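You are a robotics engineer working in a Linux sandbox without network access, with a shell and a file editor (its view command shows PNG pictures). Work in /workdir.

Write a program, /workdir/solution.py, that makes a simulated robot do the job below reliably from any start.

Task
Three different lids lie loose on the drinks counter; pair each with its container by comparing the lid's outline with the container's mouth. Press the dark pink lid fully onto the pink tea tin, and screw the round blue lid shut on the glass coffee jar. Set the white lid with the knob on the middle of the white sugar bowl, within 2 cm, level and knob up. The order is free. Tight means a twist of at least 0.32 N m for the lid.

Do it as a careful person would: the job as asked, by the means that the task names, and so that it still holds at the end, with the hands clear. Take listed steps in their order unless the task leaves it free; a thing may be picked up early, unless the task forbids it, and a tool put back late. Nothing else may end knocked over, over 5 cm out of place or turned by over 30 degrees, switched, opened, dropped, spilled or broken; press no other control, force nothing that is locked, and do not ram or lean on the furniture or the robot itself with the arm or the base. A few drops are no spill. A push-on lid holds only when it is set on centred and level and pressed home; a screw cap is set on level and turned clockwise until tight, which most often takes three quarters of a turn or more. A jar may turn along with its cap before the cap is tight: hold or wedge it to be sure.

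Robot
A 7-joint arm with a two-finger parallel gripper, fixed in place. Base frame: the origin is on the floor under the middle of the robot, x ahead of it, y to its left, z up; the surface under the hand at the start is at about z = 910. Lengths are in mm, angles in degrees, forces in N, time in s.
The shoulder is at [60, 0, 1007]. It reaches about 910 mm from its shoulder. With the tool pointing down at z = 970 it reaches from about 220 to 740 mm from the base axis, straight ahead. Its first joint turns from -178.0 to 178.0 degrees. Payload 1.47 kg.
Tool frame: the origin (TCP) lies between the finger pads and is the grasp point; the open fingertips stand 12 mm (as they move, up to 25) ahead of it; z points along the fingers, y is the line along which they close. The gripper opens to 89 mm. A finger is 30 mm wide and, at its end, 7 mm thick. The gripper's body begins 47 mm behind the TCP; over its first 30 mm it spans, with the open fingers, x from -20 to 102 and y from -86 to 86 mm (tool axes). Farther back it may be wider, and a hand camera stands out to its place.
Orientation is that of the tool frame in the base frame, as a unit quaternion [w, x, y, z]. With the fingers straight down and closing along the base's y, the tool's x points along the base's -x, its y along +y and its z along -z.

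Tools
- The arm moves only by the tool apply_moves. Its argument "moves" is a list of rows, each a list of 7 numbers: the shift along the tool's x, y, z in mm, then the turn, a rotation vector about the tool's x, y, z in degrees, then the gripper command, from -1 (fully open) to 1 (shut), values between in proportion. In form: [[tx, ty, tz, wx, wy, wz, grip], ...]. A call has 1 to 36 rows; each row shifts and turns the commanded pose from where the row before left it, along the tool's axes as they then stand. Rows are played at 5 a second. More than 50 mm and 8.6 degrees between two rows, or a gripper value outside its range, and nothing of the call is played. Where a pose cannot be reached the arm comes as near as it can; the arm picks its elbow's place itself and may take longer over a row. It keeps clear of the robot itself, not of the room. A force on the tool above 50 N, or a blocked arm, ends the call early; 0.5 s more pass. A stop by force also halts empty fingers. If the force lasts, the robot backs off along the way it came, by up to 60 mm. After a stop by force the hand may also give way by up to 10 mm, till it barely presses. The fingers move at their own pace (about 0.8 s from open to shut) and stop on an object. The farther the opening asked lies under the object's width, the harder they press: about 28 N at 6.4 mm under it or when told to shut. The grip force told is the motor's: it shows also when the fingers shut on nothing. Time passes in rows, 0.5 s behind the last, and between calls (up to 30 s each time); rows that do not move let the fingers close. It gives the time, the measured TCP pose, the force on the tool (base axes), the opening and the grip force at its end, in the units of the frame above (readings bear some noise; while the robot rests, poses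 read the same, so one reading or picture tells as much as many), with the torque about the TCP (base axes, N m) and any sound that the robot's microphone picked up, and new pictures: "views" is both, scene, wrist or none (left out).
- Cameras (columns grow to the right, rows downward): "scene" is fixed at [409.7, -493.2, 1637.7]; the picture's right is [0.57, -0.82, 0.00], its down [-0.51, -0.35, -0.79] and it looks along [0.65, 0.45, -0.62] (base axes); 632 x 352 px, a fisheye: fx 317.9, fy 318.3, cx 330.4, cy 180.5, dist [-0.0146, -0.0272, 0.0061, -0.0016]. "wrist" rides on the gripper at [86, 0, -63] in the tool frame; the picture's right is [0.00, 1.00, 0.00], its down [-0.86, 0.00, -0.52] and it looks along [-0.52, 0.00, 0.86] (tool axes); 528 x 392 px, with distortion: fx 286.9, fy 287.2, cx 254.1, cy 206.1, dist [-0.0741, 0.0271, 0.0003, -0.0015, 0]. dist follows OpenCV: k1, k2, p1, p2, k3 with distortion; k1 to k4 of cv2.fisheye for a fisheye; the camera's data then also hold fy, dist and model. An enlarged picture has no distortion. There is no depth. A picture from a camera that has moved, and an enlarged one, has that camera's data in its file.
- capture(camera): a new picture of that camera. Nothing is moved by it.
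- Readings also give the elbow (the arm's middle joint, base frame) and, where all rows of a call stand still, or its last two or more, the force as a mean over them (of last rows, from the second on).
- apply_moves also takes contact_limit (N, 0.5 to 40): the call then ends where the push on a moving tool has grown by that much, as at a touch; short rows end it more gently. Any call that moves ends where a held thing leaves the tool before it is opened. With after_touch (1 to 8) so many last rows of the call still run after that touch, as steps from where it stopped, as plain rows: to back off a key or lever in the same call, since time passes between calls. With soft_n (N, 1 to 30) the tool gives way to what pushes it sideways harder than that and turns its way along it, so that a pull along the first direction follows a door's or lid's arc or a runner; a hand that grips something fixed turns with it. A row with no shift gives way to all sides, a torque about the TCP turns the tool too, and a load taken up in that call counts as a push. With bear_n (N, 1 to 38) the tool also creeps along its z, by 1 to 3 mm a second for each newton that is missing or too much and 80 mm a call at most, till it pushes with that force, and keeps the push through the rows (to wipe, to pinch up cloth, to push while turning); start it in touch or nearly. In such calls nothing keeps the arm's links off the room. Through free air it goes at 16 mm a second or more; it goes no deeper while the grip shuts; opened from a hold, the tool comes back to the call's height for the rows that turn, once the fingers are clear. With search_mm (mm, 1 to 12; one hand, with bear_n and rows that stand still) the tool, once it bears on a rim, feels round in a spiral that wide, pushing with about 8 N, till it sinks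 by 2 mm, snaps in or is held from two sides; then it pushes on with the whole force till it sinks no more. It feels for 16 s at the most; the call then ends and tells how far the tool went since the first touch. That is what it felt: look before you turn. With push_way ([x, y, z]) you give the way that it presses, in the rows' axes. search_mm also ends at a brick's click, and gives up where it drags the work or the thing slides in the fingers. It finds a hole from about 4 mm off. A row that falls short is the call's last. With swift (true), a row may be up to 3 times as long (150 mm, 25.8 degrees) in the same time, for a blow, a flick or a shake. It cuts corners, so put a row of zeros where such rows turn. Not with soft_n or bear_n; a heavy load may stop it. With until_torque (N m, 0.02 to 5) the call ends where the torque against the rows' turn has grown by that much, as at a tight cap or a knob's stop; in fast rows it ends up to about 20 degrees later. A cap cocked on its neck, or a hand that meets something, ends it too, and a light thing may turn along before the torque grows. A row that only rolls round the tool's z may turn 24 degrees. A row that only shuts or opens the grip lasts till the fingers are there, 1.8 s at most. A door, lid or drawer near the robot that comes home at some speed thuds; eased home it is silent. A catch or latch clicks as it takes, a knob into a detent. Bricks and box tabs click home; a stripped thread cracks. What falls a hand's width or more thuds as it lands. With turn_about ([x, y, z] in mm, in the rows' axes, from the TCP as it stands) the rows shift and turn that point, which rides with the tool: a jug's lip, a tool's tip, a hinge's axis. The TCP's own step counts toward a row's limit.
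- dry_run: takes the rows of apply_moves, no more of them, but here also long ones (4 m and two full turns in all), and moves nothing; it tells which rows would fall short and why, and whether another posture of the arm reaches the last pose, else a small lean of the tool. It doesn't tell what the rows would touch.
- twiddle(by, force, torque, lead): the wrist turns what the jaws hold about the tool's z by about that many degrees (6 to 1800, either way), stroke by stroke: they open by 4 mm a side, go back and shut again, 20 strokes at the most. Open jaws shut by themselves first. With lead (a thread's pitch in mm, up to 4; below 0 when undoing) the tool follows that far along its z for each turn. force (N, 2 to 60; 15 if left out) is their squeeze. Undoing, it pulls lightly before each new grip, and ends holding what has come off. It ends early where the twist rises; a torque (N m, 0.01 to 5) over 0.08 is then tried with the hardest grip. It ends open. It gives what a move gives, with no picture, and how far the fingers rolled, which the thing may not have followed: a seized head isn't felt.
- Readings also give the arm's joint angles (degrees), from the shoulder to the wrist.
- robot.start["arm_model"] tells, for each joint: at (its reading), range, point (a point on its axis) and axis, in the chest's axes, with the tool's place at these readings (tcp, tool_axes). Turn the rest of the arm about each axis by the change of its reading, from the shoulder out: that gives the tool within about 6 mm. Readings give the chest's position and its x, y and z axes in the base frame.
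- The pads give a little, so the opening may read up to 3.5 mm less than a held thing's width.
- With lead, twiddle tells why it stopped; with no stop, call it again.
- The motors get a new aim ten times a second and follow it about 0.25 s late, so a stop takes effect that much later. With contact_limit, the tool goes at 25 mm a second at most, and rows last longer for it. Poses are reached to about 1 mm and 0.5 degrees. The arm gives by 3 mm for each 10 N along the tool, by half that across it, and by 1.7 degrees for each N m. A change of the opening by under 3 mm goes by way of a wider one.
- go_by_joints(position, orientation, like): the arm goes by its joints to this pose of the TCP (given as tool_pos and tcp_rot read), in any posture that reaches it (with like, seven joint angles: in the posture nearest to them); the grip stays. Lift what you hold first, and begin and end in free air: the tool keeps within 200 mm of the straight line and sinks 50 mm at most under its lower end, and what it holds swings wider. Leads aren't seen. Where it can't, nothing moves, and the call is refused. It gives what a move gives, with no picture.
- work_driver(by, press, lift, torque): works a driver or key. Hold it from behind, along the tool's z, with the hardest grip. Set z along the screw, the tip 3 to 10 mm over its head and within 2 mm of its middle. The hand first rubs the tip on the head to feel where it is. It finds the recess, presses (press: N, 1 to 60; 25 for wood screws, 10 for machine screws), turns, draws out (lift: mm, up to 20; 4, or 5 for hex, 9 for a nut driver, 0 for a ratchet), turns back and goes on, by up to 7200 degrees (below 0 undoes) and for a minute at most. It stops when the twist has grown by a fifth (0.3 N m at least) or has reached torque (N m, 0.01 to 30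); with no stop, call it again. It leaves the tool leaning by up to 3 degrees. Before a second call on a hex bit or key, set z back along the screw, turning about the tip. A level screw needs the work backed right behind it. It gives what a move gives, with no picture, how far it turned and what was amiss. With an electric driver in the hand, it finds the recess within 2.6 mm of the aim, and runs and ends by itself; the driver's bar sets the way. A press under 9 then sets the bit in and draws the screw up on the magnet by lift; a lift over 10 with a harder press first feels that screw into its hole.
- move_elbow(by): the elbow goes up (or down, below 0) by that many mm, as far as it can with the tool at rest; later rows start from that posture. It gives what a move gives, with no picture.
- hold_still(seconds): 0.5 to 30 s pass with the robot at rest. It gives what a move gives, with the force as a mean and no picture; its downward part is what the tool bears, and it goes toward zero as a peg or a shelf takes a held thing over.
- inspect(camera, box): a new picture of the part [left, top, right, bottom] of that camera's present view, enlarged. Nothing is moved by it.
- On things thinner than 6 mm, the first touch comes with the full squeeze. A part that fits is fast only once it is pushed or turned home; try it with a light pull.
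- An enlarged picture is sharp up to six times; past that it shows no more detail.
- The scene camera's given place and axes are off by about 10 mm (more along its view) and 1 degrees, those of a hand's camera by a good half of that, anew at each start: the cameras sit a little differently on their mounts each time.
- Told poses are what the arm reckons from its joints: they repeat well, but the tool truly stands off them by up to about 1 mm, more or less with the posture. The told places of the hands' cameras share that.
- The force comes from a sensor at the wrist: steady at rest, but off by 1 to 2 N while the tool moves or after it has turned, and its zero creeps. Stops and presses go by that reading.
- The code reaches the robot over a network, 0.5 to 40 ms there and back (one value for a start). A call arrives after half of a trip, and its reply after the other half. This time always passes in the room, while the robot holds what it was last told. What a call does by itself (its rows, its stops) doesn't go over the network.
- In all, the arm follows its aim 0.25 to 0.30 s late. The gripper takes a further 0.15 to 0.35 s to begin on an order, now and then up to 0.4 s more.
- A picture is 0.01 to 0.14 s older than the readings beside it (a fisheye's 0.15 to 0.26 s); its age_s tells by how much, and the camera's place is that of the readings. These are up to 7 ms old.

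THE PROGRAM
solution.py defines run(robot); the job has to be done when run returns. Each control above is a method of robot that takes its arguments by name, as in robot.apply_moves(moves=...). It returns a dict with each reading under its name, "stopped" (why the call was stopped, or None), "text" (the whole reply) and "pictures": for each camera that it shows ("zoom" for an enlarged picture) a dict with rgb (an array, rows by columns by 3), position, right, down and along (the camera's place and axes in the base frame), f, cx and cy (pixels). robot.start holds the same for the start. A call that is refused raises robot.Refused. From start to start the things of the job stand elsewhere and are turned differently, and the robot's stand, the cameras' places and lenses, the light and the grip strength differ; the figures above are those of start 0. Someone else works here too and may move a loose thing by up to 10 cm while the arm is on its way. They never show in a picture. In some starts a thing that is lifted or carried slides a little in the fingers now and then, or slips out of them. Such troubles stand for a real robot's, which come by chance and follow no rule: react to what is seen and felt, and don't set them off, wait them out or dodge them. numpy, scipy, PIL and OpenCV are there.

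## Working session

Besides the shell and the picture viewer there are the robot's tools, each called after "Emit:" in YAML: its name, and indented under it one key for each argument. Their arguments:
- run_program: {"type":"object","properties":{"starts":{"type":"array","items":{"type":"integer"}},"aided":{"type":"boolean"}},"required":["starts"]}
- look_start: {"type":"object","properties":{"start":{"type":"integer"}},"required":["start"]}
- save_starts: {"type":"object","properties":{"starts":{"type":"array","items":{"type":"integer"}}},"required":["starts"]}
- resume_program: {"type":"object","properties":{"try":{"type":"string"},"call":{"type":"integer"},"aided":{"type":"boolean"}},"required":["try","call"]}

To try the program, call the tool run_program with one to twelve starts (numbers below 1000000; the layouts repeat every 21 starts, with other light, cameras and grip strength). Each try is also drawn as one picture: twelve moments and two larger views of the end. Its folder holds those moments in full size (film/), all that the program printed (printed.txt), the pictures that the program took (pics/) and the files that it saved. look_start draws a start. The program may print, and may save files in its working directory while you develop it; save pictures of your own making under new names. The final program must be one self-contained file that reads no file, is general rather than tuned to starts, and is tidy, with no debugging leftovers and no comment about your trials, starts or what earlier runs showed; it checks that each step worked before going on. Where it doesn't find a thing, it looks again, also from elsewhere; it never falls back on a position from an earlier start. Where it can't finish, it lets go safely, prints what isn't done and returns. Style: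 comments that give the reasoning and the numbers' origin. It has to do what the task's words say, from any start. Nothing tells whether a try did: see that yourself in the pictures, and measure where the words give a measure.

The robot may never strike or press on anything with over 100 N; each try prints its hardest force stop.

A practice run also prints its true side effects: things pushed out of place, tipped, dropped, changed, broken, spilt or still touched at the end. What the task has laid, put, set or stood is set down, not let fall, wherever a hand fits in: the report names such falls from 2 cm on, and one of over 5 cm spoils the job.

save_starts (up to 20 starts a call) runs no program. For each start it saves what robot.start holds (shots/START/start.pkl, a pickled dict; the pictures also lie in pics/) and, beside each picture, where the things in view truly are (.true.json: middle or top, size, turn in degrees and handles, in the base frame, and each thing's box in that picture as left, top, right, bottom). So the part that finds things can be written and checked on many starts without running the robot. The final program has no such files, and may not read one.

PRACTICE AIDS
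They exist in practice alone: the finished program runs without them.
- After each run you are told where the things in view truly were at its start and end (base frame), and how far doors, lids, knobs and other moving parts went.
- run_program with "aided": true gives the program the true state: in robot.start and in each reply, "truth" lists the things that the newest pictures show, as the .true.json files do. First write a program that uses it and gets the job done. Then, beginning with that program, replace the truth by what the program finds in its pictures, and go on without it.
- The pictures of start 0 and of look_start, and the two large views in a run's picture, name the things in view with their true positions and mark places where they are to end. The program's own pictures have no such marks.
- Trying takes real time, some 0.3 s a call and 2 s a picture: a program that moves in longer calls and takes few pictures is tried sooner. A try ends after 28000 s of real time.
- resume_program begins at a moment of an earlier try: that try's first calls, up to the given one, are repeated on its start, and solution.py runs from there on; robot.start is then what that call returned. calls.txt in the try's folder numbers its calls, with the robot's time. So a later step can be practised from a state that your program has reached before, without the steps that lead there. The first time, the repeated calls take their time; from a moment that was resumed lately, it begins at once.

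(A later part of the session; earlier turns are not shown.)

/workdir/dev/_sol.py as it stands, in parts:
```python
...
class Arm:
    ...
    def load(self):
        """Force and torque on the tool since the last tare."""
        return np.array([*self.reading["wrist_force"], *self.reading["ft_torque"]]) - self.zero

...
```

```bash
cd /workdir && sed -n 331,700p src/e_job.py; cat src/z_dev.py
```

```text
            load = arm.load()
            side = np.array([-load[4], load[3], 0.0])
            arm.robot.say(f"{arm.position[2] - home:.1f} F{load[:3].round()} cop{(1000 * side[:2] / load[2]).round()}")  # DEV
            if arm.position[2] - home > overlap - 3:
                pose = shifted(pose, 0.8 * side / max(np.linalg.norm(side), 0.05))
            else:
                pose = np.array([*arm.position[:2], *pose[2:]])
        raise Setback(f"the {lid.name} does not find the mouth")

    # ---- making them fast

    def fingertips_on(self, lid, opening, heading, depth=14):
        """Sets both fingertips on a lid's top; returns the height at which they touch."""
        arm = self.arm
        arm.settle(np.array([*lid.xy, lid.top + tip_length(opening) + 10, heading, 0.0]))
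        arm.grip(opening)
        arm.tare()
        return self.lower(depth) - tip_length(opening)

    def press_lid(self, lid, heading):
        """Presses the lid home with the fingertips. It snaps as it goes in, by about 1.3 mm."""
        arm = self.arm
        for force in (30.0, 38.0, 38.0):
            high = self.fingertips_on(lid, 50.0, heading) - lid.home_top
            if high > 6:
                raise Setback(f"the {lid.name} sits high on the rim")
            arm.bear(force)
            arm.robot.say(f"press {high:.1f} {arm.heard}")  # DEV
            self.release()
            self.scene.refine(lid)
            if "snap" in arm.heard:
                return
        if high > 1.6:
            raise Setback(f"the {lid.name} does not go home")

    def screw_lid(self, lid, heading):
        """Turns the cap with the fingertips pressed on its top: the same push keeps the jar from turning along."""
        arm = self.arm
        for _ in range(8):
            high = self.fingertips_on(lid, 42.0, heading + STROKE / 2) - lid.home_top
            if high > 7:
                raise Setback(f"the {lid.name} sits high on the neck")
            arm.bear(28.0)
            twists, turned = [0.0, 0.0], 0
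            while turned < STROKE and sum(t > 0.15 for t in twists) < 9 and np.mean(twists[-2:]) < 0.39:
                push, turn = (44.0, 3) if max(twists[-2:]) > 0.15 else (28.0, 12)
                load = arm.load()
                arm.nudge(np.append(0.4 * load[:2], GIVE * (load[2] - push)), turn)
                twists.append(arm.load()[5])
                turned += turn
            arm.robot.say(f"screw {high:.1f} " + " ".join(f"{100 * t:.0f}" for t in twists[2:] if t > 0.1))  # DEV
            self.release()
            self.scene.refine(lid)
            if np.mean(twists[-2:]) >= 0.39:
                return
        raise Setback(f"the {lid.name} does not get tight")

    # ---- lids that have fallen

    def examine(self, container):
        """Finds out from close by how a container's lid lies."""
        scene, lid = self.scene, self.scene.lids[container]
        space, views = self.space(), []
        for turn in (-70, 0, 70):
            poses = [backed(np.array([*lid.xy, lid.top, bearing(lid.xy) + turn * (1 - lean / 80), lean]), by)
                     for by, lean in product((70, 45, 120, 170), (0, 20, 40))]
            for pose in islice((pose for pose in poses if space.clearance([pose]) > 15), 1):
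                self.travel(pose)
                views.append(scene.look())
        score, place = locate_tumbled(views, lid, lid.place[:3])
        self.arm.robot.tag("examine " + lid.name, lid, place, score)  # DEV
        if score < 0.5:
            raise Setback(f"the {lid.name} is not where it was")
        # The outline is the same either way up. On its edge, a lid is taken to face as before; else a touch tells.
        normal = attitude(place)[:, 2]
        on_edge = abs(normal[2]) < 0.5
        lid.place = place if normal @ (attitude(lid.place)[:, 2] if on_edge else UP) > 0 else lid.overturned(place)
        if not on_edge and not self.feel_top(container):
            lid.place = lid.overturned(lid.place)
        self.arm.robot.say(f"examine {lid.name} {score:.2f} tilt {lid.tilt:.0f} foot {lid.foot:.1f}")  # DEV
        if lid.tilt < 5:
            foot = lid.place[2] - lid.height / 2 - COUNTER
            lid.place = lid.standing(lid.xy, lid.yaw, foot if foot > 5 else 0.0)

    def feel_top(self, container):
        """Feels with shut fingers where a lid's top or knob should be; if it is there, that also gives its height."""
        arm, lid = self.arm, self.scene.lids[container]
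        space, options = self.space(lid, self.beneath(container)), []
        for heading, lean in product(headings(lid), LOW_LEANS):
            pose = backed(np.array([*placed(UP * lid.height / 2, lid.place), heading, lean]), tip_length(0))
            value = merit(space.clearance([backed(pose, 10), backed(pose, 25)]), pose)
            options.append((value - abs(lean - pitch(lid.place, heading)), pose))
        value, pose = best(options)
        if value == -np.inf:
            raise Setback(f"there is no room to feel for the {lid.name}")
        self.travel(backed(pose, 25))
        arm.grip(2.0)
        touched = arm.move(backed(pose, -6), step=2.0, touch=2.5)
        if touched and lid.tilt < 5 and pose[4] == 0:
            lid.place = shifted(lid.place, UP * (arm.position[2] - pose[2]))
        arm.move(backed(pose, 25), step=12.0)
        arm.grip(OPEN)
        return touched

    def beneath(self, container):
        """The container, if its lid lies on it in any way."""
        return container if self.scene.lids[container].place[2] > container.top - 12 else None

    def lay_down(self, container):
        """Takes a container's lid as it lies and sets it on a free spot, turned as far toward upright as can be."""
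        arm, lid = self.arm, self.scene.lids[container]
        options = [(-np.inf, (None, 0))]
        for (value, grasp), lean in product(self.grasps(lid, LOW_LEANS, beneath=self.beneath(container)), range(-35, 56, 5)):
            askew = abs(wrap(pitch(lid.place, grasp[3]) + lean - grasp[4]))
            options.append((value - askew - 0.2 * abs(lean), (grasp, lean)))
        grasp, lean = best(options)[1]
        # Half a metre out, the hand can lean both ways.
        room = np.minimum(distance_to(self.scene.heights(lid) > 40), distance_to(~self.scene.bare(lid)) + 50)
        cost = 0.1 * np.linalg.norm(MAP - lid.xy, axis=-1) - np.minimum(room, 130)
        cost[(np.abs(radius(MAP) - 470) > 50) | (room < 80)] = np.inf
        space = self.space(lid)
        while np.isfinite(cost.min()):
            spot = MAP.reshape(-1, 2)[cost.argmin()]
            pose = np.array([*spot, COUNTER + 30, bearing(spot), lean])
            if space.clearance([pose, backed(pose), shifted(pose, UP * 55)]) > 10:
                self.take(lid, grasp)
                arm.move(shifted(arm.pose, UP * 30), step=10.0)
                self.travel(shifted(pose, UP * 55))
                self.lower(75)
                lid.place = self.held_place()
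                return self.release()
            cost[np.linalg.norm(MAP - spot, axis=-1) < 25] = np.inf
        raise Setback(f"there is no free spot for the {lid.name}")

    def make_ready(self, container):
        """Sees to it that a lid lies upright where the hand can take it, or else properly on its container."""
        lid = self.scene.lids[container]
        for _ in range(6):
            if lid in self.handled or lid.tilt > 0:
                self.examine(container)
            if self.scene.covered(container):
                return
            if lid.tilt == 0 and not self.beneath(container) and self.grasps(lid, BOWL_LEANS if container is self.scene.bowl else [0]):
                return
            self.lay_down(container)
        raise Setback(f"the {lid.name} does not come to lie upright")

    # ---- the order of things

    def close(self, container):
        scene, lid = self.scene, self.scene.lids[container]
        self.make_ready(container)
        if container is not scene.bowl:
            self.bring_near(container)
        if not scene.covered(container):
            self.set_on(container)
        if container is scene.bowl:
            scene.refine(lid)
        else:
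            heading = self.work_merit(self.space(container, lid), container, container.xy)[1]
            heading = self.hover(lid, np.array([*lid.xy, lid.top + 42, heading, 0.0]))[3]
            (self.press_lid if container is scene.tin else self.screw_lid)(lid, heading)
            container.place = container.standing(lid.xy, lid.yaw)
        self.closed.add(container)

    def astray(self, container):
        """Whether a container has yet to be put back; 35 mm keeps well within the 5 cm allowed."""
        return container in self.homes and (container.place is None or np.linalg.norm(container.xy - self.homes[container]) > 35)

    def unfinished(self):
        return [c for c in self.scene.lids if not (c in self.closed and self.scene.covered(c)) or self.astray(c)]

    def advance(self, container):
        scene = self.scene
        for thing in (container, scene.lids[container]):
            if thing.place is None:
                raise Setback(f"the {thing.name} is not to be seen")
        if not (container in self.closed and scene.covered(container)):
            self.closed.discard(container)
            self.close(container)
        if self.astray(container):
            self.put_back(container)


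def run(robot):
    job = Job(robot)
    setbacks = dict.fromkeys(job.scene.lids, 0)
    container = job.scene.bowl
    for _ in range(3 * ATTEMPTS):
        try:
            job.survey()
            left = [c for c in job.unfinished() if setbacks[c] < ATTEMPTS]
            if not left:
                break
            container = min(left, key=setbacks.get)
            job.advance(container)
        except (Setback, robot.Refused) as why:
            print(f"Setback with the {container.name}: {why}")
            robot.say(f"SETBACK@{len(robot.log)}")  # DEV
            setbacks[container] += 1
            with suppress(Setback, robot.Refused):
                job.let_go()
    for container in job.unfinished():
        print(f"Not done: the {container.name} is not", "back in its place" if container in job.closed else "closed")


# ---- development wrapper: records every call
import pickle as _pickle, time as _time, traceback as _tb
class _Rec:
    def __init__(s,r):
        s._r=r; s.start=r.start; s.Refused=r.Refused; s.log=[]; s.truth={}; s._note('start',{},r.start)
    def _note(s,name,kw,o):
        for t in o.get('truth') or []:
            n=t['name']
            if n=='lid': n='blue' if t['size'][0]<70 else 'pink'
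            s.truth[n]=t
        d=dict(o)
        if d.get('pictures'): d['pictures']={k:{**p,'rgb':cv2.imencode('.png',p['rgb'])[1]} for k,p in d['pictures'].items() if k!='scene'}
        s.log.append({'call':name,'kw':kw,'reply':d,'tags':[],'truth':dict(s.truth),'stack':[f.name for f in _tb.extract_stack()[-8:-2]]}); return o
    def tag(s,t,thing=None,place=None,score=None): s.log[-1]['tags'].append(t); s.log[-1]['est']=(place,score)
    def say(s,t): print(t,end='; '); s.log[-1].setdefault('say',[]).append(t)
    def scene(s,sc): s.log[-1]['scene']=dict(mount=sc.mount,places={t.name:t.place for t in sc.found()},clutter=cv2.imencode('.png',np.uint16(sc.clutter))[1],wood=cv2.imencode('.png',np.uint8(sc.counter))[1])
    def __getattr__(s,name):
        f=getattr(s._r,name)
        return lambda **kw: s._note(name,kw,f(**kw))
_run=run
def run(robot):
    r=_Rec(robot)
    try: _run(r)
    except Exception: print(_tb.format_exc()[-900:]); r.hold_still(seconds=2); r.capture(camera='wrist')
    finally: _pickle.dump(r.log,open('log.pkl','wb')); print('cpu',round(_time.process_time())); print('\n'*1800)
```

```bash
cd /workdir && cat src/c_space.py src/d1_view.py
```

```text
# ---------------------------------------------------------------------------------------------- free space

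CELL = 5.0                                         # the map's grid, over all that the arm can reach
MAP_X, MAP_Y = np.meshgrid(np.arange(-900, 1101, CELL), np.arange(-1050, 1051, CELL))
MAP = np.dstack([MAP_X, MAP_Y])
# The wall cabinets hang 520 mm above the counter (triangulated with the wrist camera). They begin 280 mm
# behind its edge, so within 400 mm of the shoulder there is no ceiling.
CEILING, OPEN_SKY = COUNTER + 520.0, 400.0
UPRIGHT_REACH = 590.0                              # how far out the upright tool still gets above the jar


def cells(xy):
    """Row and column in the map."""
    index = np.rint((np.asarray(xy)[..., :2] - MAP[0, 0]) / CELL).astype(int)
    return np.clip(index[..., 1], 0, MAP.shape[0] - 1), np.clip(index[..., 0], 0, MAP.shape[1] - 1)


def distance_to(mask):
    return np.minimum(cv2.distanceTransform((~mask).astype(np.uint8), cv2.DIST_L2, 5), 1000) * CELL


def footprint(thing, margin=0.0):
    offset = MAP - thing.xy
    inside = np.linalg.norm(offset, axis=-1) <= outer_radius(thing) + margin
    if thing.square and thing.tilt < 10:
        for angle in (thing.yaw, thing.yaw + 90):
            inside &= np.abs(offset @ unit(angle)) <= thing.width / 2 + margin
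    return inside


def outer_radius(thing):
    """The rounded corners of the square things lie 0.64 widths from their middle."""
    return thing.width * (0.64 if thing.square else 0.5)


def hand_balls(opening):
    """Balls (x, y, z, radius in the tool frame) that fill the hand as its description gives it."""
    half, tip = opening / 2, tip_length(opening)
    balls = [(x, s * (half + 4), z, 5) for x, s, z in product((-10, 0, 10), (-1, 1), (tip - 5, tip - 17, tip - 29))]
    balls += [(x, s * (half + 14), tip - 46, 12) for x, s in product((-6, 6), (-1, 1))]       # finger joints
    balls += [(0, s * y, -64, 20) for s, y in product((-1, 1), (12, 36, half + 22))]          # knuckles and palm
    balls += [(x, y, z, 16) for (x, z), y in product(((80, -63), (95, -80)), (-10, 10))]      # camera
    balls += [(55, 0, -100, 20)]                                                              # its bracket
    balls += [(0, 0, z, 42) for z in np.linspace(-110, -WRIST_ALONG - 6, 5)]                  # body and wrist
    return np.array(balls, float)


class Space:
    """Clearances to a height map, for the hand with a given opening and what it holds (points in the tool frame)."""

    def __init__(self, heights, opening=OPEN, load=()):
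        self.levels = np.arange(10.0, 301.0, 10.0)
        self.gaps = np.array([distance_to(heights > level - 8) for level in self.levels])
        self.levels[-1] = CEILING - COUNTER                # what is higher than any loose thing is the wall
        self.balls = np.vstack([hand_balls(opening), *[[*point, 2] for point in load]])

    def clearance(self, poses):
        """The least gap between the arm and anything over these poses; negative if one is out of reach."""
        balls = []
        for pose in poses:
            if not in_reach(pose):
                return -100.0
            wrist, elbow = wrist_and_elbow(pose)
            balls.append(np.column_stack([pose[:3] + self.balls[:, :3] @ tool_axes(pose).T, self.balls[:, 3]]))
            balls.append(np.column_stack([np.linspace(wrist, elbow, 7), np.linspace(48, 66, 7)]))
        balls = np.vstack(balls)
        row, column = cells(balls)
        over = np.maximum(balls[:, 2] - COUNTER - self.levels[:, None], 0)
        gap = np.hypot(self.gaps[:, row, column], over).min(axis=0)
        roof = np.hypot(np.maximum(CEILING - balls[:, 2], 0), np.maximum(OPEN_SKY - radius(balls), 0))
        return float((np.minimum(gap, roof) - balls[:, 3]).min())

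    def along(self, path):
        return self.clearance([path[0]] + [p for a, b in zip(path, path[1:]) for p in between(a, b, 15.0, 8.0)])

    def route(self, start, goal):
        """A clear way between two poses: straight, else over the top, else drawn in toward the shoulder."""
        wanted = min(30.0, self.clearance([start]) - 3, self.clearance([goal]) - 3)
        ways = [[start, goal]]
        for inward, height in product((1000, 500, 420, 340), (0, 130, 170, 205, 250)):
            a, b = start.copy(), goal.copy()
            a[2] = max(a[2], COUNTER + height, min(goal[2], COUNTER + 205))
            b[2] = max(b[2], COUNTER + height, min(start[2], COUNTER + 205))
            drawn = [shifted(p, np.append(unit(bearing(p)) * min(inward - radius(p), 0), 0)) for p in (a, b)]
            ways.append([start, a, *drawn, b, goal])
        gaps = []
        for way in ways:
            gaps.append(self.along(way))
            if gaps[-1] >= max(wanted, 5.0):
                break
        if max(gaps) < min(wanted, 5.0):
            raise Setback("there is no clear way for the hand")
        way = ways[int(np.argmax(gaps))]
        return [b for a, b in zip(way, way[1:]) if not np.allclose(a, b)] or [goal]


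class Lanes:
    """Shortest ways over the bare counter for a container carried just above it."""

    def __init__(self, thing, bare):
        self.gap = distance_to(~(bare | footprint(thing, 14))) - outer_radius(thing)
        # A container that starts hemmed in may leave through cells as tight as its own.
        passable = self.gap >= min(8.0, self.gap[cells(thing.xy)] - 2)
        toll = 1 + (np.maximum(35 - self.gap, 0) / 12) ** 2         # prefer the middle of a gap
        index = np.arange(passable.size).reshape(passable.shape)
        sources, targets, costs = [], [], []
        for step in ((0, 1), (1, 0), (1, 1), (1, -1), (1, 2), (2, 1), (1, -2), (2, -1)):
            both = passable & np.roll(passable, step, (0, 1))
            sources.append(index[both])
            targets.append(np.roll(index, step, (0, 1))[both])
            costs.append(toll[both] * CELL * np.hypot(*step))
        graph = sparse.csr_matrix((np.concatenate(costs), (np.concatenate(sources), np.concatenate(targets))),
                                  shape=(index.size, index.size))
        cost, self.before = dijkstra(graph, directed=False, indices=index[cells(thing.xy)], return_predecessors=True)
        self.cost, self.index, self.start = cost.reshape(index.shape), index, thing.xy

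    def to(self, xy):
        """The way's points, as shifts from where the container stands."""
        node, way = self.index[cells(xy)], []
        while node >= 0:
            way.append(MAP.reshape(-1, 2)[node])
            node = self.before[node]
        return [np.append(p - self.start, 0.0) for p in way[3:-2:3][::-1] + [xy]]


# ---------------------------------------------------------------------------------------------- pictures

def ramp(value, none, full):
    """A soft threshold: 0 at `none`, 1 at `full`."""
    return np.clip((value - none) / (full - none), 0, 1).astype(np.float32)


def blur(image, sigma):
    return cv2.GaussianBlur(np.asarray(image, np.float32), (0, 0), sigma)


def sample(image, pixels):
    """An image's values at a table of pixels; 0 outside it."""
    return cv2.remap(image, pixels.astype(np.float32), None, cv2.INTER_LINEAR)


def plane(xy, height=0.0):
    return np.concatenate([xy, np.full((*np.shape(xy)[:-1], 1), COUNTER + height)], axis=-1)


class View:
    """An undistorted wrist picture, with colours told relative to the counter's wood.

    Log ratios against the wood cancel exposure and colour cast. The three channels of `colour` are
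    brightness, warmth (red over blue) and magenta (red and blue over green).
    """

    def __init__(self, picture, arm, mount):
        self.focal, self.middle = np.array([picture["f"], picture["fy"]]), np.array([picture["cx"], picture["cy"]])
        lens = np.array([[self.focal[0], 0, self.middle[0]], [0, self.focal[1], self.middle[1]], [0, 0, 1]])
        rgb = cv2.undistort(np.asarray(picture["rgb"], np.float32), lens, np.asarray(picture["dist"], float))
        red, green, blue = np.moveaxis(np.log(blur(rgb, 0.7) + 8), 2, 0)      # the 8 keeps dark grain quiet
        self.colour = np.dstack([(red + green + blue) / 3, red - blue, (red + blue) / 2 - green])
        brown = (np.abs(self.colour[..., 1] - 0.5) < 0.3) & (np.abs(self.colour[..., 2]) < 0.12)
        self.wood_share = brown.mean()
        self.colour -= np.median(self.colour[brown], axis=0) if self.wood_share > 0.03 else np.float32([4.5, 0.4, 0])
        self.told = np.array(picture["position"]), np.column_stack([picture[k] for k in ("right", "down", "along")])
        self.tool = arm.position, arm.axes, arm.reading["opening"]
        self.set_mount(mount)

    def camera(self, mount):
        """The camera's place and axes, corrected by a shift and a turn of its mount."""
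        position, axes = self.told
        return position + axes @ mount[:3], axes @ Rotation.from_rotvec(mount[3:], degrees=True).as_matrix()

    def set_mount(self, mount):
        self.position, self.axes = self.camera(mount)
        # Mask the fingers, and a border that the undistortion smears.
        (origin, axes), half = self.tips(), self.tool[2] / 2
        self.seen = np.zeros(self.colour.shape[:2], np.float32)
        self.seen[3:-3, 3:-3] = 1
        for side in (-1, 1):
            for (front, inner, outer), (back, inner_back, outer_back) in FINGER:
                corners = [(x, side * (half + y), z) for x in (-17, 17)
                           for y, z in ((inner, front), (outer, front), (inner_back, back), (outer_back, back))]
                self.fill(self.seen, origin + corners @ axes.T, 0)

    def tips(self):
        """The tool's frame, moved forward to the fingertips."""
        origin, axes, opening = self.tool
        return origin + tip_length(opening) * axes[:, 2], axes

    def project(self, points):
        local = (points - self.position) @ self.axes
        return local[..., :2] / np.maximum(local[..., 2:], 5.0) * self.focal + self.middle

    def fill(self, image, points, value):
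        """Paints the outline that a convex body with these corners has in the picture."""
        cv2.fillConvexPoly(image, cv2.convexHull(np.rint(self.project(points)).astype(np.int32)), value)

    def meet(self, pixels, mount, origin=UP * COUNTER, frame=np.eye(3)):
        """Where the pixels' rays meet the xy plane of a frame, in that frame."""
        position, axes = self.camera(mount)
        rays = np.column_stack([(pixels - self.middle) / self.focal, np.ones(len(pixels))]) @ axes.T @ frame
        start = (position - origin) @ frame
        return start[:2] - rays[:, :2] * start[2] / rays[:, 2:]

    def looks(self, name):
        """How much each pixel looks like one of the colours that matter, from 0 to 1."""
        light, warm, magenta = np.moveaxis(self.colour, 2, 0)
        plain = ramp(np.abs(magenta), 0.18, 0.1)
        return {"wood": lambda: ramp(warm, -0.26, -0.16) * ramp(warm, 0.6, 0.45) * plain * ramp(light, -0.9, -0.7),
                "grey": lambda: ramp(warm, -0.12, -0.25) * plain * ramp(light, -0.9, -0.4),
                "dark": lambda: ramp(light, -0.2, -1.0),
                "coffee": lambda: ramp(light, -0.15, -0.6) * ramp(warm, -0.65, -0.3),
                "pink": lambda: ramp(magenta, 0.1, 0.25),
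                "blue": lambda: ramp(warm, -0.6, -1.1),
                "line": lambda: ramp(cv2.morphologyEx(light, cv2.MORPH_BLACKHAT, np.ones((7, 7))), 0.05, 0.25),
                }[name]()


FINGER = [((2, -1, 10), (-38, -1, 19)), ((-30, 4, 22), (-75, 0, 45))]


def steepest(profiles):
    """Where each row of a table peaks, to a fraction of a column, and how high."""
    rows, peak = np.arange(len(profiles)), profiles[:, 1:-1].argmax(axis=1) + 1
    before, top, after = (profiles[rows, peak + k] for k in (-1, 0, 1))
    return peak + np.clip((after - before) / (2 * (2 * top - before - after) + 1e-9), -1, 1), top


def fingertip_corners(views):
    """The pixels of the open fingertips' inner front corners, from a mean in which the background blurs away."""
    view, light = views[0], blur(np.mean([np.exp(view.colour[..., 0]) for view in views], axis=0), 0.7)
    origin, axes = view.tips()
    steps, corners = np.arange(-5, 5.1, 0.2), []
    for side in (-1, 1):
        corner = np.array([15, side * view.tool[2] / 2, 0])
        shift = np.zeros(3)
        for outward, along in (([1, 0, 0], [0, side * 5, 0]), ([0, -side, 0], [-20, 0, 0])):
            points = corner + np.linspace(0.4, 1, 6)[:, None, None] * along + steps[:, None] * outward
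            profile = sample(light, view.project(origin + points @ axes.T)).mean(axis=0)
            shift += np.multiply(outward, steps[0] + 0.2 * steepest(np.gradient(profile)[None])[0])
        corners.append(view.project(origin + axes @ (corner + shift)))
    return np.array(corners)


def calibrate(views):
    """The mount's error that makes the wood's grain coincide when all views are laid onto the counter."""
    mount, middle = np.zeros(6), np.mean([view.position[:2] for view in views], axis=0)
    grid = np.dstack(np.meshgrid(*[np.arange(-420, 420, 1.2)] * 2)) + middle
    for levels, trust in ((3, 0), (1, 200)):
        maps, pairs = [], []
        for view in views:
            pixels = view.project(plane(grid))
            wood = cv2.erode(np.uint8(sample(blur(view.looks("wood"), 2) * view.seen, pixels) > 0.7), np.ones((9, 9)))
            light = sample(view.colour[..., 0], pixels)
            grain = (blur(light, 1) - blur(light * wood, 12) / (blur(wood, 12) + 1e-6)) * wood
            maps.append((np.uint8(np.clip(128 + 700 * grain, 0, 255)), cv2.erode(wood, np.ones((35, 35)))))
        for i, j in combinations(range(len(views)), 2):
            (first, first_wood), (second, second_wood) = maps[i], maps[j]
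            here = cv2.goodFeaturesToTrack(first, 40, 0.05, 22, mask=first_wood & second_wood, blockSize=21)
            if here is None:
                continue
            there = cv2.calcOpticalFlowPyrLK(first, second, here, None, winSize=(35, 35), maxLevel=levels)[0]
            alike = [cv2.matchTemplate(cv2.getRectSubPix(first, (35, 35), tuple(p.tolist())),
                                       cv2.getRectSubPix(second, (35, 35), tuple(q.tolist())),
                                       cv2.TM_CCOEFF_NORMED)[0, 0] > 0.6 for p, q in zip(here[:, 0], there[:, 0])]
            pairs.append([(views[k], views[k].project(plane(grid[0, 0] + 1.2 * spots[alike, 0])))
                          for k, spots in ((i, here), (j, there))])

        corners = fingertip_corners(views)
        due = [[15, side * views[0].tool[2] / 2] for side in (-1, 1)]

        def misfit(guess):
            gaps = [a.meet(in_a, guess) - b.meet(in_b, guess) for (a, in_a), (b, in_b) in pairs]
            gaps += [views[0].meet(corners, guess, *views[0].tips()) - due] * trust
            return np.concatenate([*map(np.ravel, gaps), guess / [20, 20, 20, 2, 2, 2]])

        for tolerance in (4.0, 0.6):
            mount = optimize.least_squares(misfit, mount, loss="cauchy", f_scale=tolerance).x
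        for view in views:
            view.set_mount(mount)
    gaps = np.abs(misfit(mount))
    if sum(len(pixels) for (_, pixels), _ in pairs) < 100 or np.median(gaps) > 1:
        raise Setback("the counter's grain does not show well enough to check the camera")
    return mount
```

```bash
cd /workdir && cat src/d2_fit.py
```

```text
# ---------------------------------------------------------------------------------------------- outlines

# Weights on the colour channels that make a thing's usual step against the wood about 1.
PINKER, BLUER, WHITER = (0, 0, 3.0), (0, -1.0, 0), (1.0, -2.0, 0)


def catalogue():
    """The containers, each with the lid that matches its mouth. The rings were measured in wrist pictures."""
    bowl = Thing("sugar bowl", 65, 89, 0, 0, ("grey", 40, 32),
                 [([(64.2, 34.9)], (-2.5, 0, 0)), ([(0, 28), (19, 41), (30, 44.9), (37, 44.8), (64.7, 39)], WHITER)])
    white = Thing("white lid", 36, 78, 18, 16, ("grey", 10, 28), [([(7.2, 39.5), (9, 39.1)], WHITER)], seat=58)
    tin = Thing("tea tin", 113, 74, 73, 34, ("dark", 112, 25),
                [([(112.2, 35.2)], (-1.0, 0, 0)), ([(0, 37.3), (95, 37.5), (113, 36.5)], (0.5, -2, 3))], square=True)
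    pink = Thing("pink lid", 18, 82, 81.5, 15, ("pink", 12, 28), [([(-3.5, 37.9), (16.6, 37.5)], PINKER)], square=True, seat=98)
    jar = Thing("coffee jar", 163, 80, 60.5, 27, ("coffee", 85, 20),
                [([(161.7, 29.4)], (-2.5, -3, 0)), ([(161.7, 27.2)], (2.5, 3, 0)), ([(3, 37), (110, 38.2), (161, 29.4)], (-1.5, -1.5, 0))])
    blue = Thing("blue lid", 26, 66, 65, 22, ("blue", 15, 22), [([(-2.3, 32.1), (24.3, 31.1)], BLUER)], seat=141)
    return {bowl: white, tin: pink, jar: blue}


def glass_jug():
    """Not part of the job, but tall and so clear that only its rim gives it away."""
    return Thing("jug", 210, 120, 0, 0, ("line", 210, 50), [([(210, 52)], (-4, 0, 0)), ([(210, 48)], (4, 0, 0))])


class Outline:
    """Points along a thing's outlines in one view, with their outward normals in the picture."""

    def __init__(self, view, thing, place, count=60):
        points, normals, steps = [], [], []
        for rings, step in thing.edges:
            body = thing.points(rings)
            body = np.column_stack([body, view.project(placed(body, place))])
            hull = cv2.convexHull(np.float32(body[:, 3:]), returnPoints=False)[:, 0]
            loop = body[np.append(hull, hull[0])]
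            length = np.append(0, np.cumsum(np.linalg.norm(np.diff(loop[:, 3:], axis=0), axis=1)))
            loop = np.column_stack([np.interp(np.arange(count) * length[-1] / count, length, column) for column in loop.T])
            across = (np.roll(loop, -1, 0) - np.roll(loop, 1, 0))[:, :2:-1] * [1, -1]
            points.append(loop[:, :3])
            normals.append(across / (np.linalg.norm(across, axis=1, keepdims=True) + 1e-9))
            steps += [step] * count
        self.view, self.points, self.normals, self.steps = view, np.vstack(points), np.vstack(normals), np.float32(steps)
        self.scale = view.focal[0] / np.linalg.norm(place[:3] - view.position)          # pixels per mm

    def pixels(self, place):
        return self.view.project(placed(self.points, place))

    def contrast(self, pixels, span):
        """The colour step across the outline at a table of pixels (a row for each point), and what of it is in view."""
        inner, outer = (pixels + side * span * self.normals[:, None] for side in (-1, 1))
        step = ((sample(self.view.colour, inner) - sample(self.view.colour, outer)) * self.steps[:, None]).sum(axis=-1)
        seen = (sample(self.view.seen, inner) > 0.99) & (sample(self.view.seen, outer) > 0.99)
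        return step * seen, seen


def best(options):
    """The pair (score, place) with the highest score."""
    return max(options, key=lambda option: option[0], default=(-np.inf, None))


def in_view(views, place):
    return [view for view in views if (np.abs(view.project(place[:3]) / view.middle - 1) < 1.05).all()]


def scan(views, thing, place, reach, turns=(0,)):
    """The best match on a grid of level shifts and of turns."""
    ticks = np.linspace(-reach, reach, 17)
    shifts = np.array([(x, y, 0) for x in ticks for y in ticks])
    options = []
    for turn in turns:
        turned, votes = place + [0, 0, 0, turn, 0, 0], np.zeros(len(shifts))
        for view in views:
            line = Outline(view, thing, turned, 32)
            pixels = view.project(placed(line.points, turned)[:, None] + shifts)
            votes += np.clip(line.contrast(pixels, max(1.3, line.scale * reach / 10))[0], -0.3, 0.8).sum(axis=0)
        options.append((votes.max(), shifted(turned, shifts[votes.argmax()])))
    return best(options)[1]


def fit(views, thing, start, freedom, reaches=(5, 3, 2, 2)):
    """Moves a thing's outlines onto the nearest colour steps, looking so many pixels to both sides each round.

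    The rows of freedom are the ways in which its place may change, each as long as is plausible.
    """
    freedom, amount = np.asarray(freedom, float), np.zeros(len(freedom))
    for reach in reaches:
        place, offsets = start + amount @ freedom, np.linspace(-1.5 * reach, 1.5 * reach, 31)
        rows, gaps = [np.eye(len(freedom))], [-amount]
        for view in views:
            line = Outline(view, thing, place)
            pixels = line.pixels(place)
            steps, seen = line.contrast(pixels[:, None] + offsets[:, None] * line.normals[:, None], 1.2)
            column, strength = steepest(steps * np.exp(-(offsets / reach) ** 2 / 3))
            gap = offsets[0] + column * (offsets[1] - offsets[0])
            weight = np.sqrt(ramp(strength, 0.1, 0.5) / (1 + (3 * gap / reach) ** 2)) * seen.all(axis=1)
            slopes = [((line.pixels(place + 0.01 * way) - pixels) * line.normals).sum(axis=1) / 0.01 for way in freedom]
            rows.append(np.transpose(slopes) * weight[:, None])
            gaps.append(gap * weight)
        amount = amount + np.linalg.lstsq(np.vstack(rows), np.concatenate(gaps), rcond=None)[0]
    return start + amount @ freedom


def match(views, thing, place, unseen=0.0):
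    """The share of a thing's outlines that the pictures bear out. If less than half shows, the rest counts as `unseen`."""
    found, due = 0.0, 0
    for view in views:
        line = Outline(view, thing, place)
        steps, seen = line.contrast(line.pixels(place)[:, None], 1.5)
        found, due = found + ramp(steps, 0.1, 0.45).sum(), due + seen.sum()
    missing = max(30 * len(thing.edges) - due, 0)
    return (found + unseen * missing) / (due + missing)


def locate(views, thing, place, reach, turns=(-8, 0, 8)):
    """An upright thing's place near a guess, and how well it matches there."""
    views = in_view(views, place)
    place = scan(views, thing, place, reach, turns if thing.square else (0,))
    place = scan(views, thing, place, reach / 2.5)
    place = fit(views, thing, place, 10 * np.eye(6)[[0, 1, 3] if thing.square else [0, 1]])
    return match(views, thing, place), place


def locate_tumbled(views, lid, middle):
    """A lid's place near a point, however it lies: fits from all round the sphere, of which the best few are polished."""
    views, freedom = in_view(views, middle), np.diag([10, 10, 10, 10, 20, 20])
    reach = 12 * np.mean([view.focal[0] / np.linalg.norm(middle - view.position) for view in views] or 1)
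    tilts = [(0, 0)] + [tilt * unit(axis) for tilt in (45, 90, 135) for axis in range(0, 360, 60)]
    options = []
    for tilt, yaw in product(tilts, (0, 45) if lid.square else (0,)):
        place = fit(views, lid, np.array([*middle, yaw, *tilt]), freedom, reach * np.array([1.5, 1, 1, 0.6, 0.4, 0.3]))
        options.append((match(views, lid, place), place))
    places = [fit(views, lid, place, freedom) for _, place in sorted(options, key=lambda option: -option[0])[:4]]
    return best((match(views, lid, place), place) for place in places)


def locate_held(view, lid, expected):
    """A held lid's place. The pads fix it sideways, but it may have slid and swivelled between them."""
    x, y, z = view.tool[1].T
    freedom = [[*4 * x, 0, 0, 0], [*y, 0, 0, 0], [*6 * z, 0, 0, 0], [0, 0, 0, 0, *3 * y[:2]]]
    places = [fit([view], lid, shifted(expected, slide * z), freedom, (12, 8, 5, 3, 2, 2)) for slide in (0, -6, 6, -12, 12)]
    return best((match([view], lid, place), place) for place in places)


def laid_out(views, name, height):
    """Each view's colour laid onto the map at a height, and what of the map it sees."""
    pixels = [view.project(plane(MAP, height)) for view in views]
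    seen = np.array([sample(view.seen, at) for view, at in zip(views, pixels)])
    return np.array([sample(blur(view.looks(name), 1), at) for view, at in zip(views, pixels)]) * seen, seen


def spots(views, thing, foot, region, count=6):
    """The likeliest places for a thing: where the views agree on its colour along a ring, but not round that."""
    name, height, ring = thing.colour
    colour, seen = laid_out(views, name, foot + height)
    reach = np.hypot(*np.mgrid[-16:17, -16:17]) * CELL
    inner, outer = (np.exp(-((reach - r) / 4) ** 2) for r in (ring, thing.width / 2 + 15))
    votes = cv2.filter2D(colour.sum(axis=0) / (seen.sum(axis=0) + 0.3), -1, inner / inner.sum() - outer / outer.sum())
    votes *= region
    for _ in range(count):
        xy = MAP.reshape(-1, 2)[votes.argmax()]
        if votes.max() > 0.1:
            yield xy
        votes[np.linalg.norm(MAP - xy, axis=-1) < 40] = 0


def search(views, thing, foot, region):
    """Matches and places of an upright thing at its likeliest spots in a region."""
    return [locate(views, thing, thing.standing(xy, 0, foot), 25, range(0, 90, 10)) for xy in spots(views, thing, foot, region)]


def counter_of(views):
    """The counter on the map: the convex hull of the largest patch of wood."""
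    wood, seen = laid_out(views, "wood", 0)
    labels, _ = ndimage.label(ndimage.binary_opening(wood.sum(axis=0) > 0.6 * seen.sum(axis=0), np.ones((5, 5))))
    largest = np.argmax(np.bincount(labels.ravel(), minlength=2)[1:]) + 1
    return convex(labels == largest)


def convex(mask):
    hull = np.zeros(mask.shape, np.uint8)
    if mask.any():
        cv2.fillConvexPoly(hull, cv2.convexHull(cv2.findNonZero(np.uint8(mask))), 1)
    return hull > 0
```

```bash
cd /workdir && cat src/d3_scene.py; cat dev/data.py dev/show.py dev/maps.py dev/pr.sh
```

```text
# ---------------------------------------------------------------------------------------------- the scene

class Scene:
    """What is known of the counter: where the six things are, and how high everything else stands."""

    def __init__(self, arm):
        self.arm = arm
        self.lids = catalogue()
        self.bowl, self.tin, self.jar = self.lids
        self.mount = None                                  # the camera mount's error, once it is measured
        self.clutter = np.zeros(MAP_X.shape)
        self.counter = np.zeros(MAP_X.shape, bool)
        self.uncluttered = np.zeros(MAP_X.shape, bool)     # where, at some time, there were no other things

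    def look(self):
        picture = self.arm.robot.capture(camera="wrist")["pictures"]["wrist"]
        return View(picture, self.arm, np.zeros(6) if self.mount is None else self.mount)

    def found(self):
        return [thing for thing in (*self.lids, *self.lids.values()) if thing.place is not None]

    def update(self, views):
        """Finds everything anew in a survey's views. What does not show is left without a place."""
        self.counter = counter_of(views)
        region = self.counter.copy()
        for container in self.lids:
            container.place = self.find_container(views, container, region)
            if container.place is not None:
                region &= ~footprint(container, 5)
        for container, lid in self.lids.items():
            lid.place = self.find_lid(views, container, region)
        self.clutter = np.maximum(self.carve(views), self.jug_heights(views, region))
        self.uncluttered |= self.counter & (self.clutter == 0)

    def find_container(self, views, container, region):
        """Looks for a container both open and with its lid on."""
        lid = self.lids[container]
        raised = [([(lid.seat + height, half) for height, half in rings], step) for rings, step in lid.edges]
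        name, height, ring = lid.colour
        covered = replace(container, edges=container.edges[-1:] + raised, colour=(name, lid.seat + height, ring))
        least = {self.bowl: 0.66, self.tin: 0.55, self.jar: 0.3}[container]     # glass has only faint outlines
        options = [option for option in search(views, container, 0, region) if option[0] > least]
        options += [option for option in search(views, covered, 0, region) if option[0] > 0.66]
        if not options and container.place is not None:
            # With a lid askew on it, it looks like neither; but its body still shows.
            body = locate(views, replace(container, edges=container.edges[-1:]), container.place, 20)
            options = [body] if body[0] > least else []
        return best(options)[1]

    def find_lid(self, views, container, region):
        """Looks for a lid upright on the counter or on its container and, failing that, lying anyhow."""
        lid = self.lids[container]
        options = search(views, lid, 0, region)
        if container.place is not None:
            score, place = locate(views, lid, lid.standing(container.xy, container.yaw, lid.seat), 10)
            if container is self.bowl:
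                # White on white, the bowl's rim passes for the lid's edge. What tells is whether the mouth shows.
                score = 1 - match(views, replace(container, edges=container.edges[:1]), container.place)
            options.append((score + 0.1, place))                               # the container hides some outline
        if best(options)[0] < 0.9:
            for xy in spots(views, lid, 12, region, 3):
                score, place = locate_tumbled(views, lid, plane(xy, 22))
                if region[cells(place)] and -10 < replace(lid, place=place).foot < 35:
                    options.append((score - 0.03, place))
        # Where something else has stood all along, such as the paper cup, a middling match is not enough.
        score, place = best((score - 0.35 * (not self.uncluttered[cells(place)]), place) for score, place in options)
        return place if score > 0.5 else None

    def refine(self, thing):
        """Measures a thing's place anew from close by."""
        view = self.look()
        score, place = locate([view], thing, thing.place, 20, (0,) if thing.tilt > 10 else (-8, 0, 8))
        self.arm.robot.tag("refine " + thing.name, thing, place, score)  # DEV
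        if score < (0.4 if thing is self.jar else 0.5):
            raise Setback(f"the {thing.name} is not where it was")
        thing.place = place

    def in_hand(self, container, expected):
        """The place of a lid that is held over its container, after making sure that this is still there."""
        view, lid = self.look(), self.lids[container]
        score, place = locate_held(view, lid, expected)
        self.arm.robot.tag("held " + lid.name, lid, place, score)  # DEV
        if score < 0.4:
            raise Setback(f"the {lid.name} does not sit right in the fingers")
        view.fill(view.seen, placed(1.1 * lid.body(), place), 0)
        if match([view], container, container.place, unseen=0.3) < 0.18:
            raise Setback(f"the {container.name} has moved")
        return place

    def covered(self, container):
        """Whether a container's lid was last seen level on its mouth."""
        lid = self.lids[container]
        return (container.place is not None and lid.place is not None and lid.tilt < 8
                and np.linalg.norm(lid.xy - container.xy) < 8 and abs(lid.top - lid.home_top) < 0.35 * (container.height - lid.seat))

    def carve(self, views):
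        """A height map of the other things: a column is as high as no view sees the counter through it."""
        layers = []
        for view in views:
            unexplained = view.seen.copy()
            for thing in self.found():
                rings = [(height, thing.width / 2 + 7) for height in (0, thing.height + 4)]
                view.fill(unexplained, placed(thing.points(rings), thing.place), 0)
            wood = cv2.morphologyEx(view.looks("wood"), cv2.MORPH_OPEN, np.ones((4, 4)))
            # The kitchen scale is flat, and the only black thing that is wider than a container.
            black = np.float32(ndimage.binary_fill_holes(blur(view.looks("dark"), 1) > 0.25))
            flat = np.maximum(wood, cv2.morphologyEx(black, cv2.MORPH_OPEN, cv2.getStructuringElement(cv2.MORPH_ELLIPSE, (57, 57))))
            layers.append(np.dstack([unexplained, blur(wood, 1) * unexplained, blur(flat, 1) * unexplained]))
        heights, solid = np.zeros(MAP_X.shape), self.counter.copy()
        for height in (0, *range(30, 280, 10)):
            seen, wood, flat = np.moveaxis(sum(sample(layer, view.project(plane(MAP, height)))
                                               for view, layer in zip(views, layers)), 2, 0)
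            solid &= flat < 0.3 + 0.2 * seen if height else wood < np.minimum(seen - 0.5, 0.9)
            solid = ndimage.binary_opening(ndimage.binary_fill_holes(solid), np.ones((3, 3)))
            heights[solid] = max(height + 10, 22)
        heights = ndimage.grey_dilation(heights, 5 * np.ones(2, int)) * (distance_to(heights > 0) < 6)
        # Whatever lies beyond the counter, seen from the robot, counts as wall.
        heights[~convex(self.counter | (radius(MAP) < 500))] = CEILING - COUNTER
        return heights

    def jug_heights(self, views, region):
        jug = glass_jug()
        score, jug.place = best(search(views, jug, 0, region))
        if score > 0.45:
            # The handle, an arc 55 to 92 mm from the axis, is greyer than what is round it.
            ways = unit(np.arange(0, 360, 10)).T
            arcs = np.array([plane(jug.xy + out * ways, height) for out, height in ((55, 175), (75, 168), (92, 140), (92, 100), (65, 68))])
            votes = np.zeros(len(ways))
            for view in views:
                greyer = cv2.morphologyEx(blur(view.colour[..., 1], 1), cv2.MORPH_BLACKHAT, np.ones((19, 19)))
                votes += [2, 1, 1, 1, 1] @ sample(blur(np.minimum(greyer, 0.2) * view.seen, 1.5), view.project(arcs))
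            handle = jug.xy + 80 * ways[votes.argmax()]
            covered = footprint(jug) | (np.linalg.norm(MAP - handle, axis=-1) < 30)
            return jug.height * covered
        return 0.0

    def heights(self, *without):
        heights = self.clutter.copy()
        for thing in self.found():
            if thing not in without:
                heights = np.maximum(heights, footprint(thing) * (thing.top - COUNTER))
        return heights

    def bare(self, *without):
        return self.counter & (self.heights(*without) == 0)


import pickle,glob,cv2,numpy as np
def views(run):
    L=pickle.load(open(f'/workdir/runs/{run}/log.pkl','rb')); out=[]; last=None
    for i,e in enumerate(L):
        r=e['reply']
        if 'tool_pos' in r: last=r
        p=(r.get('pictures') or {}).get('wrist')
        if p:
            p=dict(p); p['rgb']=cv2.imdecode(p['rgb'],1)
            out.append(dict(i=i,pic=p,tags=e['tags'] or ['start' if i==0 else ''],truth=e['truth'],reading=last,stack=e['stack']))
    return out
RUNS=[p.split('/')[-1] for p in sorted(glob.glob('/workdir/runs/019*')+glob.glob('/workdir/runs/02[01]*')) if p[-10:] not in('020_start6','20_start10')]
import types,os
def load(*parts):
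    m=types.ModuleType('sol'); import sys; sys.modules['sol']=m
    src=''.join(open(f'/workdir/src/{p}.py').read() for p in ('a_head','b_arm','c_space')+parts)
    open('/workdir/dev/_sol.py','w').write(src)
    exec(compile(src,'/workdir/dev/_sol.py','exec'),m.__dict__); return m
def mk(S,v,mount):
    r=v['reading']; a=types.SimpleNamespace(position=np.array(r['tool_pos']),axes=S.Rotation.from_quat(np.roll(r['tcp_rot'],-1)).as_matrix(),reading=r)
    w=S.View(v['pic'],a,mount); p=v['pic']
    w.bgr=cv2.undistort(p['rgb'],np.array([[p['f'],0,p['cx']],[0,p['fy'],p['cy']],[0,0,1]]),p['dist'])[...,::-1].copy()
    return w
np.set_printoptions(suppress=True,precision=2,linewidth=200)
TN={'sugar bowl':'sugar bowl','white lid':'sugar bowl lid','tea tin':'tea tin','pink lid':'pink','coffee jar':'coffee jar','blue lid':'blue'}
def things(S):
    c=S.catalogue(); return {TN[t.name]:t for t in [*c,*c.values()]}
def tplace(t,k): return t.standing(k['centre'][:2],k['yaw'],k['foot_top_z'][0]-910)
def draw(S,w,t,place,im=None,col=(0,255,0),k=1):
    im=w.bgr if im is None else im
    for p in S.Outline(w,t,place).pixels(place): cv2.circle(im,tuple(np.int32(((p+.5)*k-.5)*16)),12,col,-1,cv2.LINE_AA,4)
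def crop(S,w,t,place,size=280,txt=''):
    px=S.Outline(w,t,place).pixels(place); c=(px.max(0)+px.min(0))/2; h=(px.max(0)-px.min(0)).max()*.62+4; k=size/2/h
    A=np.array([[k,0,size/2-k*c[0]],[0,k,size/2-k*c[1]]]); im=cv2.warpAffine(w.bgr,A,(size,size),flags=cv2.INTER_CUBIC)
    im=np.clip(im*(190/max(np.percentile(im,97),60)),0,255).astype(np.uint8)
    for p in px: cv2.circle(im,tuple(np.int32((A@[*p,1])*16)),12,(0,255,0),-1,cv2.LINE_AA,4)
    cv2.putText(im,txt,(3,14),0,0.42,(0,255,255),1); return im
def sheet(ims,n=7):
    ims=list(ims)
    while len(ims)%n: ims.append(ims[0]*0)
    cv2.imwrite('/workdir/dev/m.png',np.vstack([np.hstack(ims[i:i+n]) for i in range(0,len(ims),n)]))
def surveys(r):
    out=[]; prev=None
    for v in views(r):
        t=v['tags'][0]
        if t in('survey','resurvey'):
            if prev!=t or (t=='resurvey' and len(out[-1])==3): out.append([])
            out[-1].append(v)
        prev=t
    return out
import pickle,sys,numpy as np
L=pickle.load(open(f'/workdir/runs/{sys.argv[1]}/log.pkl','rb'))
a,b=int(sys.argv[2]),int(sys.argv[3]); names=sys.argv[4:]
for i,e in list(enumerate(L))[a:b]:
    r=e['reply']; kw={k:v for k,v in e['kw'].items() if k!='moves'}
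    o=f"{i} {'/'.join(e['stack'][-3:])} {len(e['kw'].get('moves',[])) or e['call']} {kw or ''}"
    if 'tool_pos' in r: o+=f" t{r['time']} {r['tool_pos']} F{r['wrist_force']} T{r['ft_torque']} o{r['opening']} g{r['grip_force']} {r.get('heard','')} {(r['stopped'] or '').split(';')[0]}"
    for n in names:
        t=e['truth'].get(n)
        if t: o+=f" | {t['centre']} y{t['yaw']} t{t['tilt']}"
    print(o.replace(', ',',').replace('.0,',',').replace('.0]',']'))
from data import *; import sys
S=load('d1_view','d2_fit','d3_scene'); ims=[]; T={t.name:t for t in things(S).values()}
allv=sys.argv[1]=='all'
for r in [p.split('/')[-1] for a in sys.argv[2:] for p in sorted(glob.glob('../runs/'+a+'*'))]:
    L=pickle.load(open(f'../runs/{r}/log.pkl','rb')); E=[(i,e) for i,e in enumerate(L) if 'scene' in e]
    for i,e in E if allv else E[:1]:
        d=e['scene']; H=cv2.imdecode(d['clutter'],-1).astype(float); wood=cv2.imdecode(d['wood'],-1)>0
        for n,p in d['places'].items(): T[n].place=p; H=np.maximum(H,S.footprint(T[n])*(T[n].top-910))
        im=cv2.applyColorMap(np.uint8(np.clip(H*.85,0,255)),cv2.COLORMAP_TURBO); im[H==0]=0; im[wood&(H==0)]=(90,120,150)
        for n,k in e['truth'].items():
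            if 'size' in k and 'door' not in n: y,x=S.cells(k['centre']); cv2.circle(im,(int(x),int(y)),2,(255,255,255),-1)
            if n=='water jug' and i==E[0][0]: print(r,k)
        b=S.bearing(S.MAP[wood][S.radius(S.MAP[wood]).argmin()]); A=cv2.getRotationMatrix2D((192,210),b+90,1.6); A[:,2]+=[170-192,300-210]
        im=cv2.warpAffine(im,A,(400,250),flags=0); cv2.putText(im,f'{r[9:]} {i}',(3,243),0,.5,(255,255,255)); ims.append(im)
sheet(ims,4)
#!/bin/bash
# print the output of the last N runs
for d in $(ls -d /workdir/runs/* | sort -V | tail -${1:-1}); do echo "== $d"; sed -e "s/\"joints allow a turn about the tool's z of\": \[[^]]*\],\? \?//" -e 's/\.0\b//g' -e 's/, /,/g' -e 's/  {}//' -e "s/{'mean force': [^}]*\],\?}//" -e 's/; the commanded pose now.*//' $d/printed.txt | grep -v "^ *$" | cut -c1-${2:-330}; done
```

```bash
cd /workdir && dev/pr.sh 8 1500; ls runs/024_start1; python3 - <<'E'
import pickle
L=pickle.load(open('/workdir/runs/024_start1/log.pkl','rb'))
for k,v in L[-1]['truth'].items(): print(k,v)
print(L[-1]['reply'].keys())
E
```

```text
== /workdir/runs/024_start1
sink white lid 1.6; sink pink lid 7.3; press 1.9 snap; Setback with the tea tin: there is no room to take the pink lid
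SETBACK@110; sink blue lid 2.4; screw 2 ; screw 0.7 ; screw -0.5 18 23 35 35 31 30 31 37 37; Setback with the coffee jar: nothing was felt where a touch was due
SETBACK@214; Setback with the tea tin: there is no room to take the pink lid
SETBACK@230; examine blue lid 1.00 tilt 2 foot 135.9; screw -0.7 18 37 28 35 40 35 40 41; cpu 77
== /workdir/runs/024_start2
Setback with the sugar bowl: the sugar bowl is not where it was
SETBACK@29; sink pink lid 17.3; 16.9 F[-0. -0.  5.] cop[10. 28.]; sink pink lid 3.8; press 2.3 snap; sink blue lid 3.6; screw 3.5 ; screw 2 ; screw 0.9 25 26 34 39 36 33 30 35 33; screw 0.7 23 29 34 34 31 42 38; sink white lid 0.3; cpu 65
== /workdir/runs/024_start3
sink white lid 0.2; sink pink lid 1.9; press 2.3 snap; sink blue lid 4; screw 3.5 ; screw 2.3 ; screw 0.9 18 25 35 36 43; cpu 51
== /workdir/runs/024_start4
sink white lid -1.3; Setback with the tea tin: the tea tin touched something on its way
SETBACK@60; sink blue lid 2.4; screw 3.1 ; screw 1.6 ; screw 0.2 21 31 36 42; sink pink lid 0.4; press 1.7 snap; cpu 48
== /workdir/runs/024_start5
sink white lid -1.1; sink pink lid -0.2; press 1.5 snap; sink blue lid 2.6; screw 2.8 ; screw 1.3 ; screw 0 25 27 22 33 31 30 40 32 33; screw 0 25 41 37; cpu 51
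== /workdir/runs/024_start7
sink white lid -0.3; sink pink lid 0.8; press 1.6 snap; sink blue lid 21.2; 17.2 F[0. 1. 0.] cop[-273. -909.]; sink blue lid 2.6; screw 3 ; screw 1.6 ; screw 0.2 23 32 34 38 36 39 38 41; cpu 53
== /workdir/runs/024_start8
sink white lid 0.5; sink pink lid 2; press 2.4 snap; sink blue lid 4; screw 3.7 ; screw 2.1 ; screw 1.1 25 32 37 43; cpu 52
== /workdir/runs/024_start10
sink white lid -0.7; sink pink lid 0.8; press 1.9 snap; sink blue lid 3; screw 3.2 ; screw 1.7 ; screw 0.4 24 27 38 26 27 29 34 32 34; screw 0.2 24 18 39 26 38 25 29 47 47; cpu 52
calls.txt
film
film.png
log.pkl
pics
printed.txt
solution.py
tea tin {'name': 'tea tin', 'centre': [710.0, 391.0, 966.0], 'size': [74.0, 74.0, 113.0], 'yaw': -167.0, 'tilt': 0, 'foot_top_z': [910.0, 1023.0]}
sugar bowl lid {'name': 'sugar bowl lid', 'centre': [226.0, 279.0, 986.0], 'size': [78.0, 78.0, 36.0], 'yaw': 165.0, 'tilt': 0, 'foot_top_z': [968.0, 1004.0], 'handles': [[226.0, 279.0, 1000.0]]}
sugar bowl {'name': 'sugar bowl', 'centre': [226.0, 279.0, 942.0], 'size': [89.0, 89.0, 65.0], 'yaw': 173.0, 'tilt': 0, 'foot_top_z': [910.0, 975.0]}
coffee jar {'name': 'coffee jar', 'centre': [553.0, 184.0, 991.0], 'size': [80.0, 80.0, 163.0], 'yaw': -79.0, 'tilt': 0, 'foot_top_z': [910.0, 1073.0]}
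blue {'name': 'lid', 'centre': [553.0, 184.0, 1064.0], 'size': [66.0, 65.0, 26.0], 'yaw': 178.0, 'tilt': 0, 'foot_top_z': [1051.0, 1077.0]}
pink {'name': 'lid', 'centre': [710.0, 391.0, 1017.0], 'size': [82.0, 82.0, 18.0], 'yaw': 13.0, 'tilt': 0, 'foot_top_z': [1008.0, 1026.0]}
second wall cupboard cupboard door {'name': 'second wall cupboard cupboard door', 'centre': [407.0, 408.0, 1780.0], 'handles': [[302.0, 448.0, 1530.0]], 'moves': 'turns', 'axis': [0.0, 0.0, 1.0], 'pivot': [506.0, 297.0, 1782.0], 'now': 0.0, 'shut_open': [0.0, 94.0]}
paper cup {'name': 'paper cup', 'centre': [169.0, 425.0, 965.0], 'size': [83.0, 81.0, 110.0], 'yaw': -25.0, 'tilt': 0, 'foot_top_z': [910.0, 1020.0]}
water jug {'name': 'water jug', 'centre': [451.0, 510.0, 1015.0], 'size': [175.0, 119.0, 210.0], 'yaw': -65.0, 'tilt': 0, 'foot_top_z': [910.0, 1120.0], 'handles': [[485.0, 437.0, 1044.0]]}
sponge {'name': 'sponge', 'centre': [262.0, 587.0, 926.0], 'corners': [[210.0, 572.0, 939.0], [256.0, 533.0, 913.0], [313.0, 602.0, 913.0], [267.0, 640.0, 927.0]], 'top_z': 942.0}
spray bottle {'name': 'spray bottle', 'centre': [389.0, 700.0, 1045.0], 'size': [111.0, 58.0, 270.0], 'yaw': -45.0, 'tilt': 0, 'foot_top_z': [910.0, 1180.0]}
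spray bottle trigger {'name': 'spray bottle trigger', 'centre': [363.0, 726.0, 1135.0], 'handles': [[358.0, 731.0, 1130.0]], 'moves': 'turns', 'axis': [-0.71, -0.71, 0.0], 'pivot': [366.0, 723.0, 1158.0], 'now': -0.0, 'shut_open': [0.0, 20.0]}
kitchen scale tare button {'name': 'kitchen scale tare button', 'centre': [699.0, -156.0, 929.0], 'handles': [[699.0, -156.0, 931.0]], 'moves': 'slides', 'axis': [0.0, 0.0, -1.0], 'now': -0.0, 'shut_open': [0.0, 2.0]}
kitchen scale {'name': 'kitchen scale', 'centre': [721.0, -57.0, 919.0], 'size': [170.0, 220.0, 18.0], 'yaw': -45.0, 'tilt': 0, 'foot_top_z': [910.0, 928.0]}
dict_keys(['stopped', 'text', 'taken', 'truth', 'pictures'])
```

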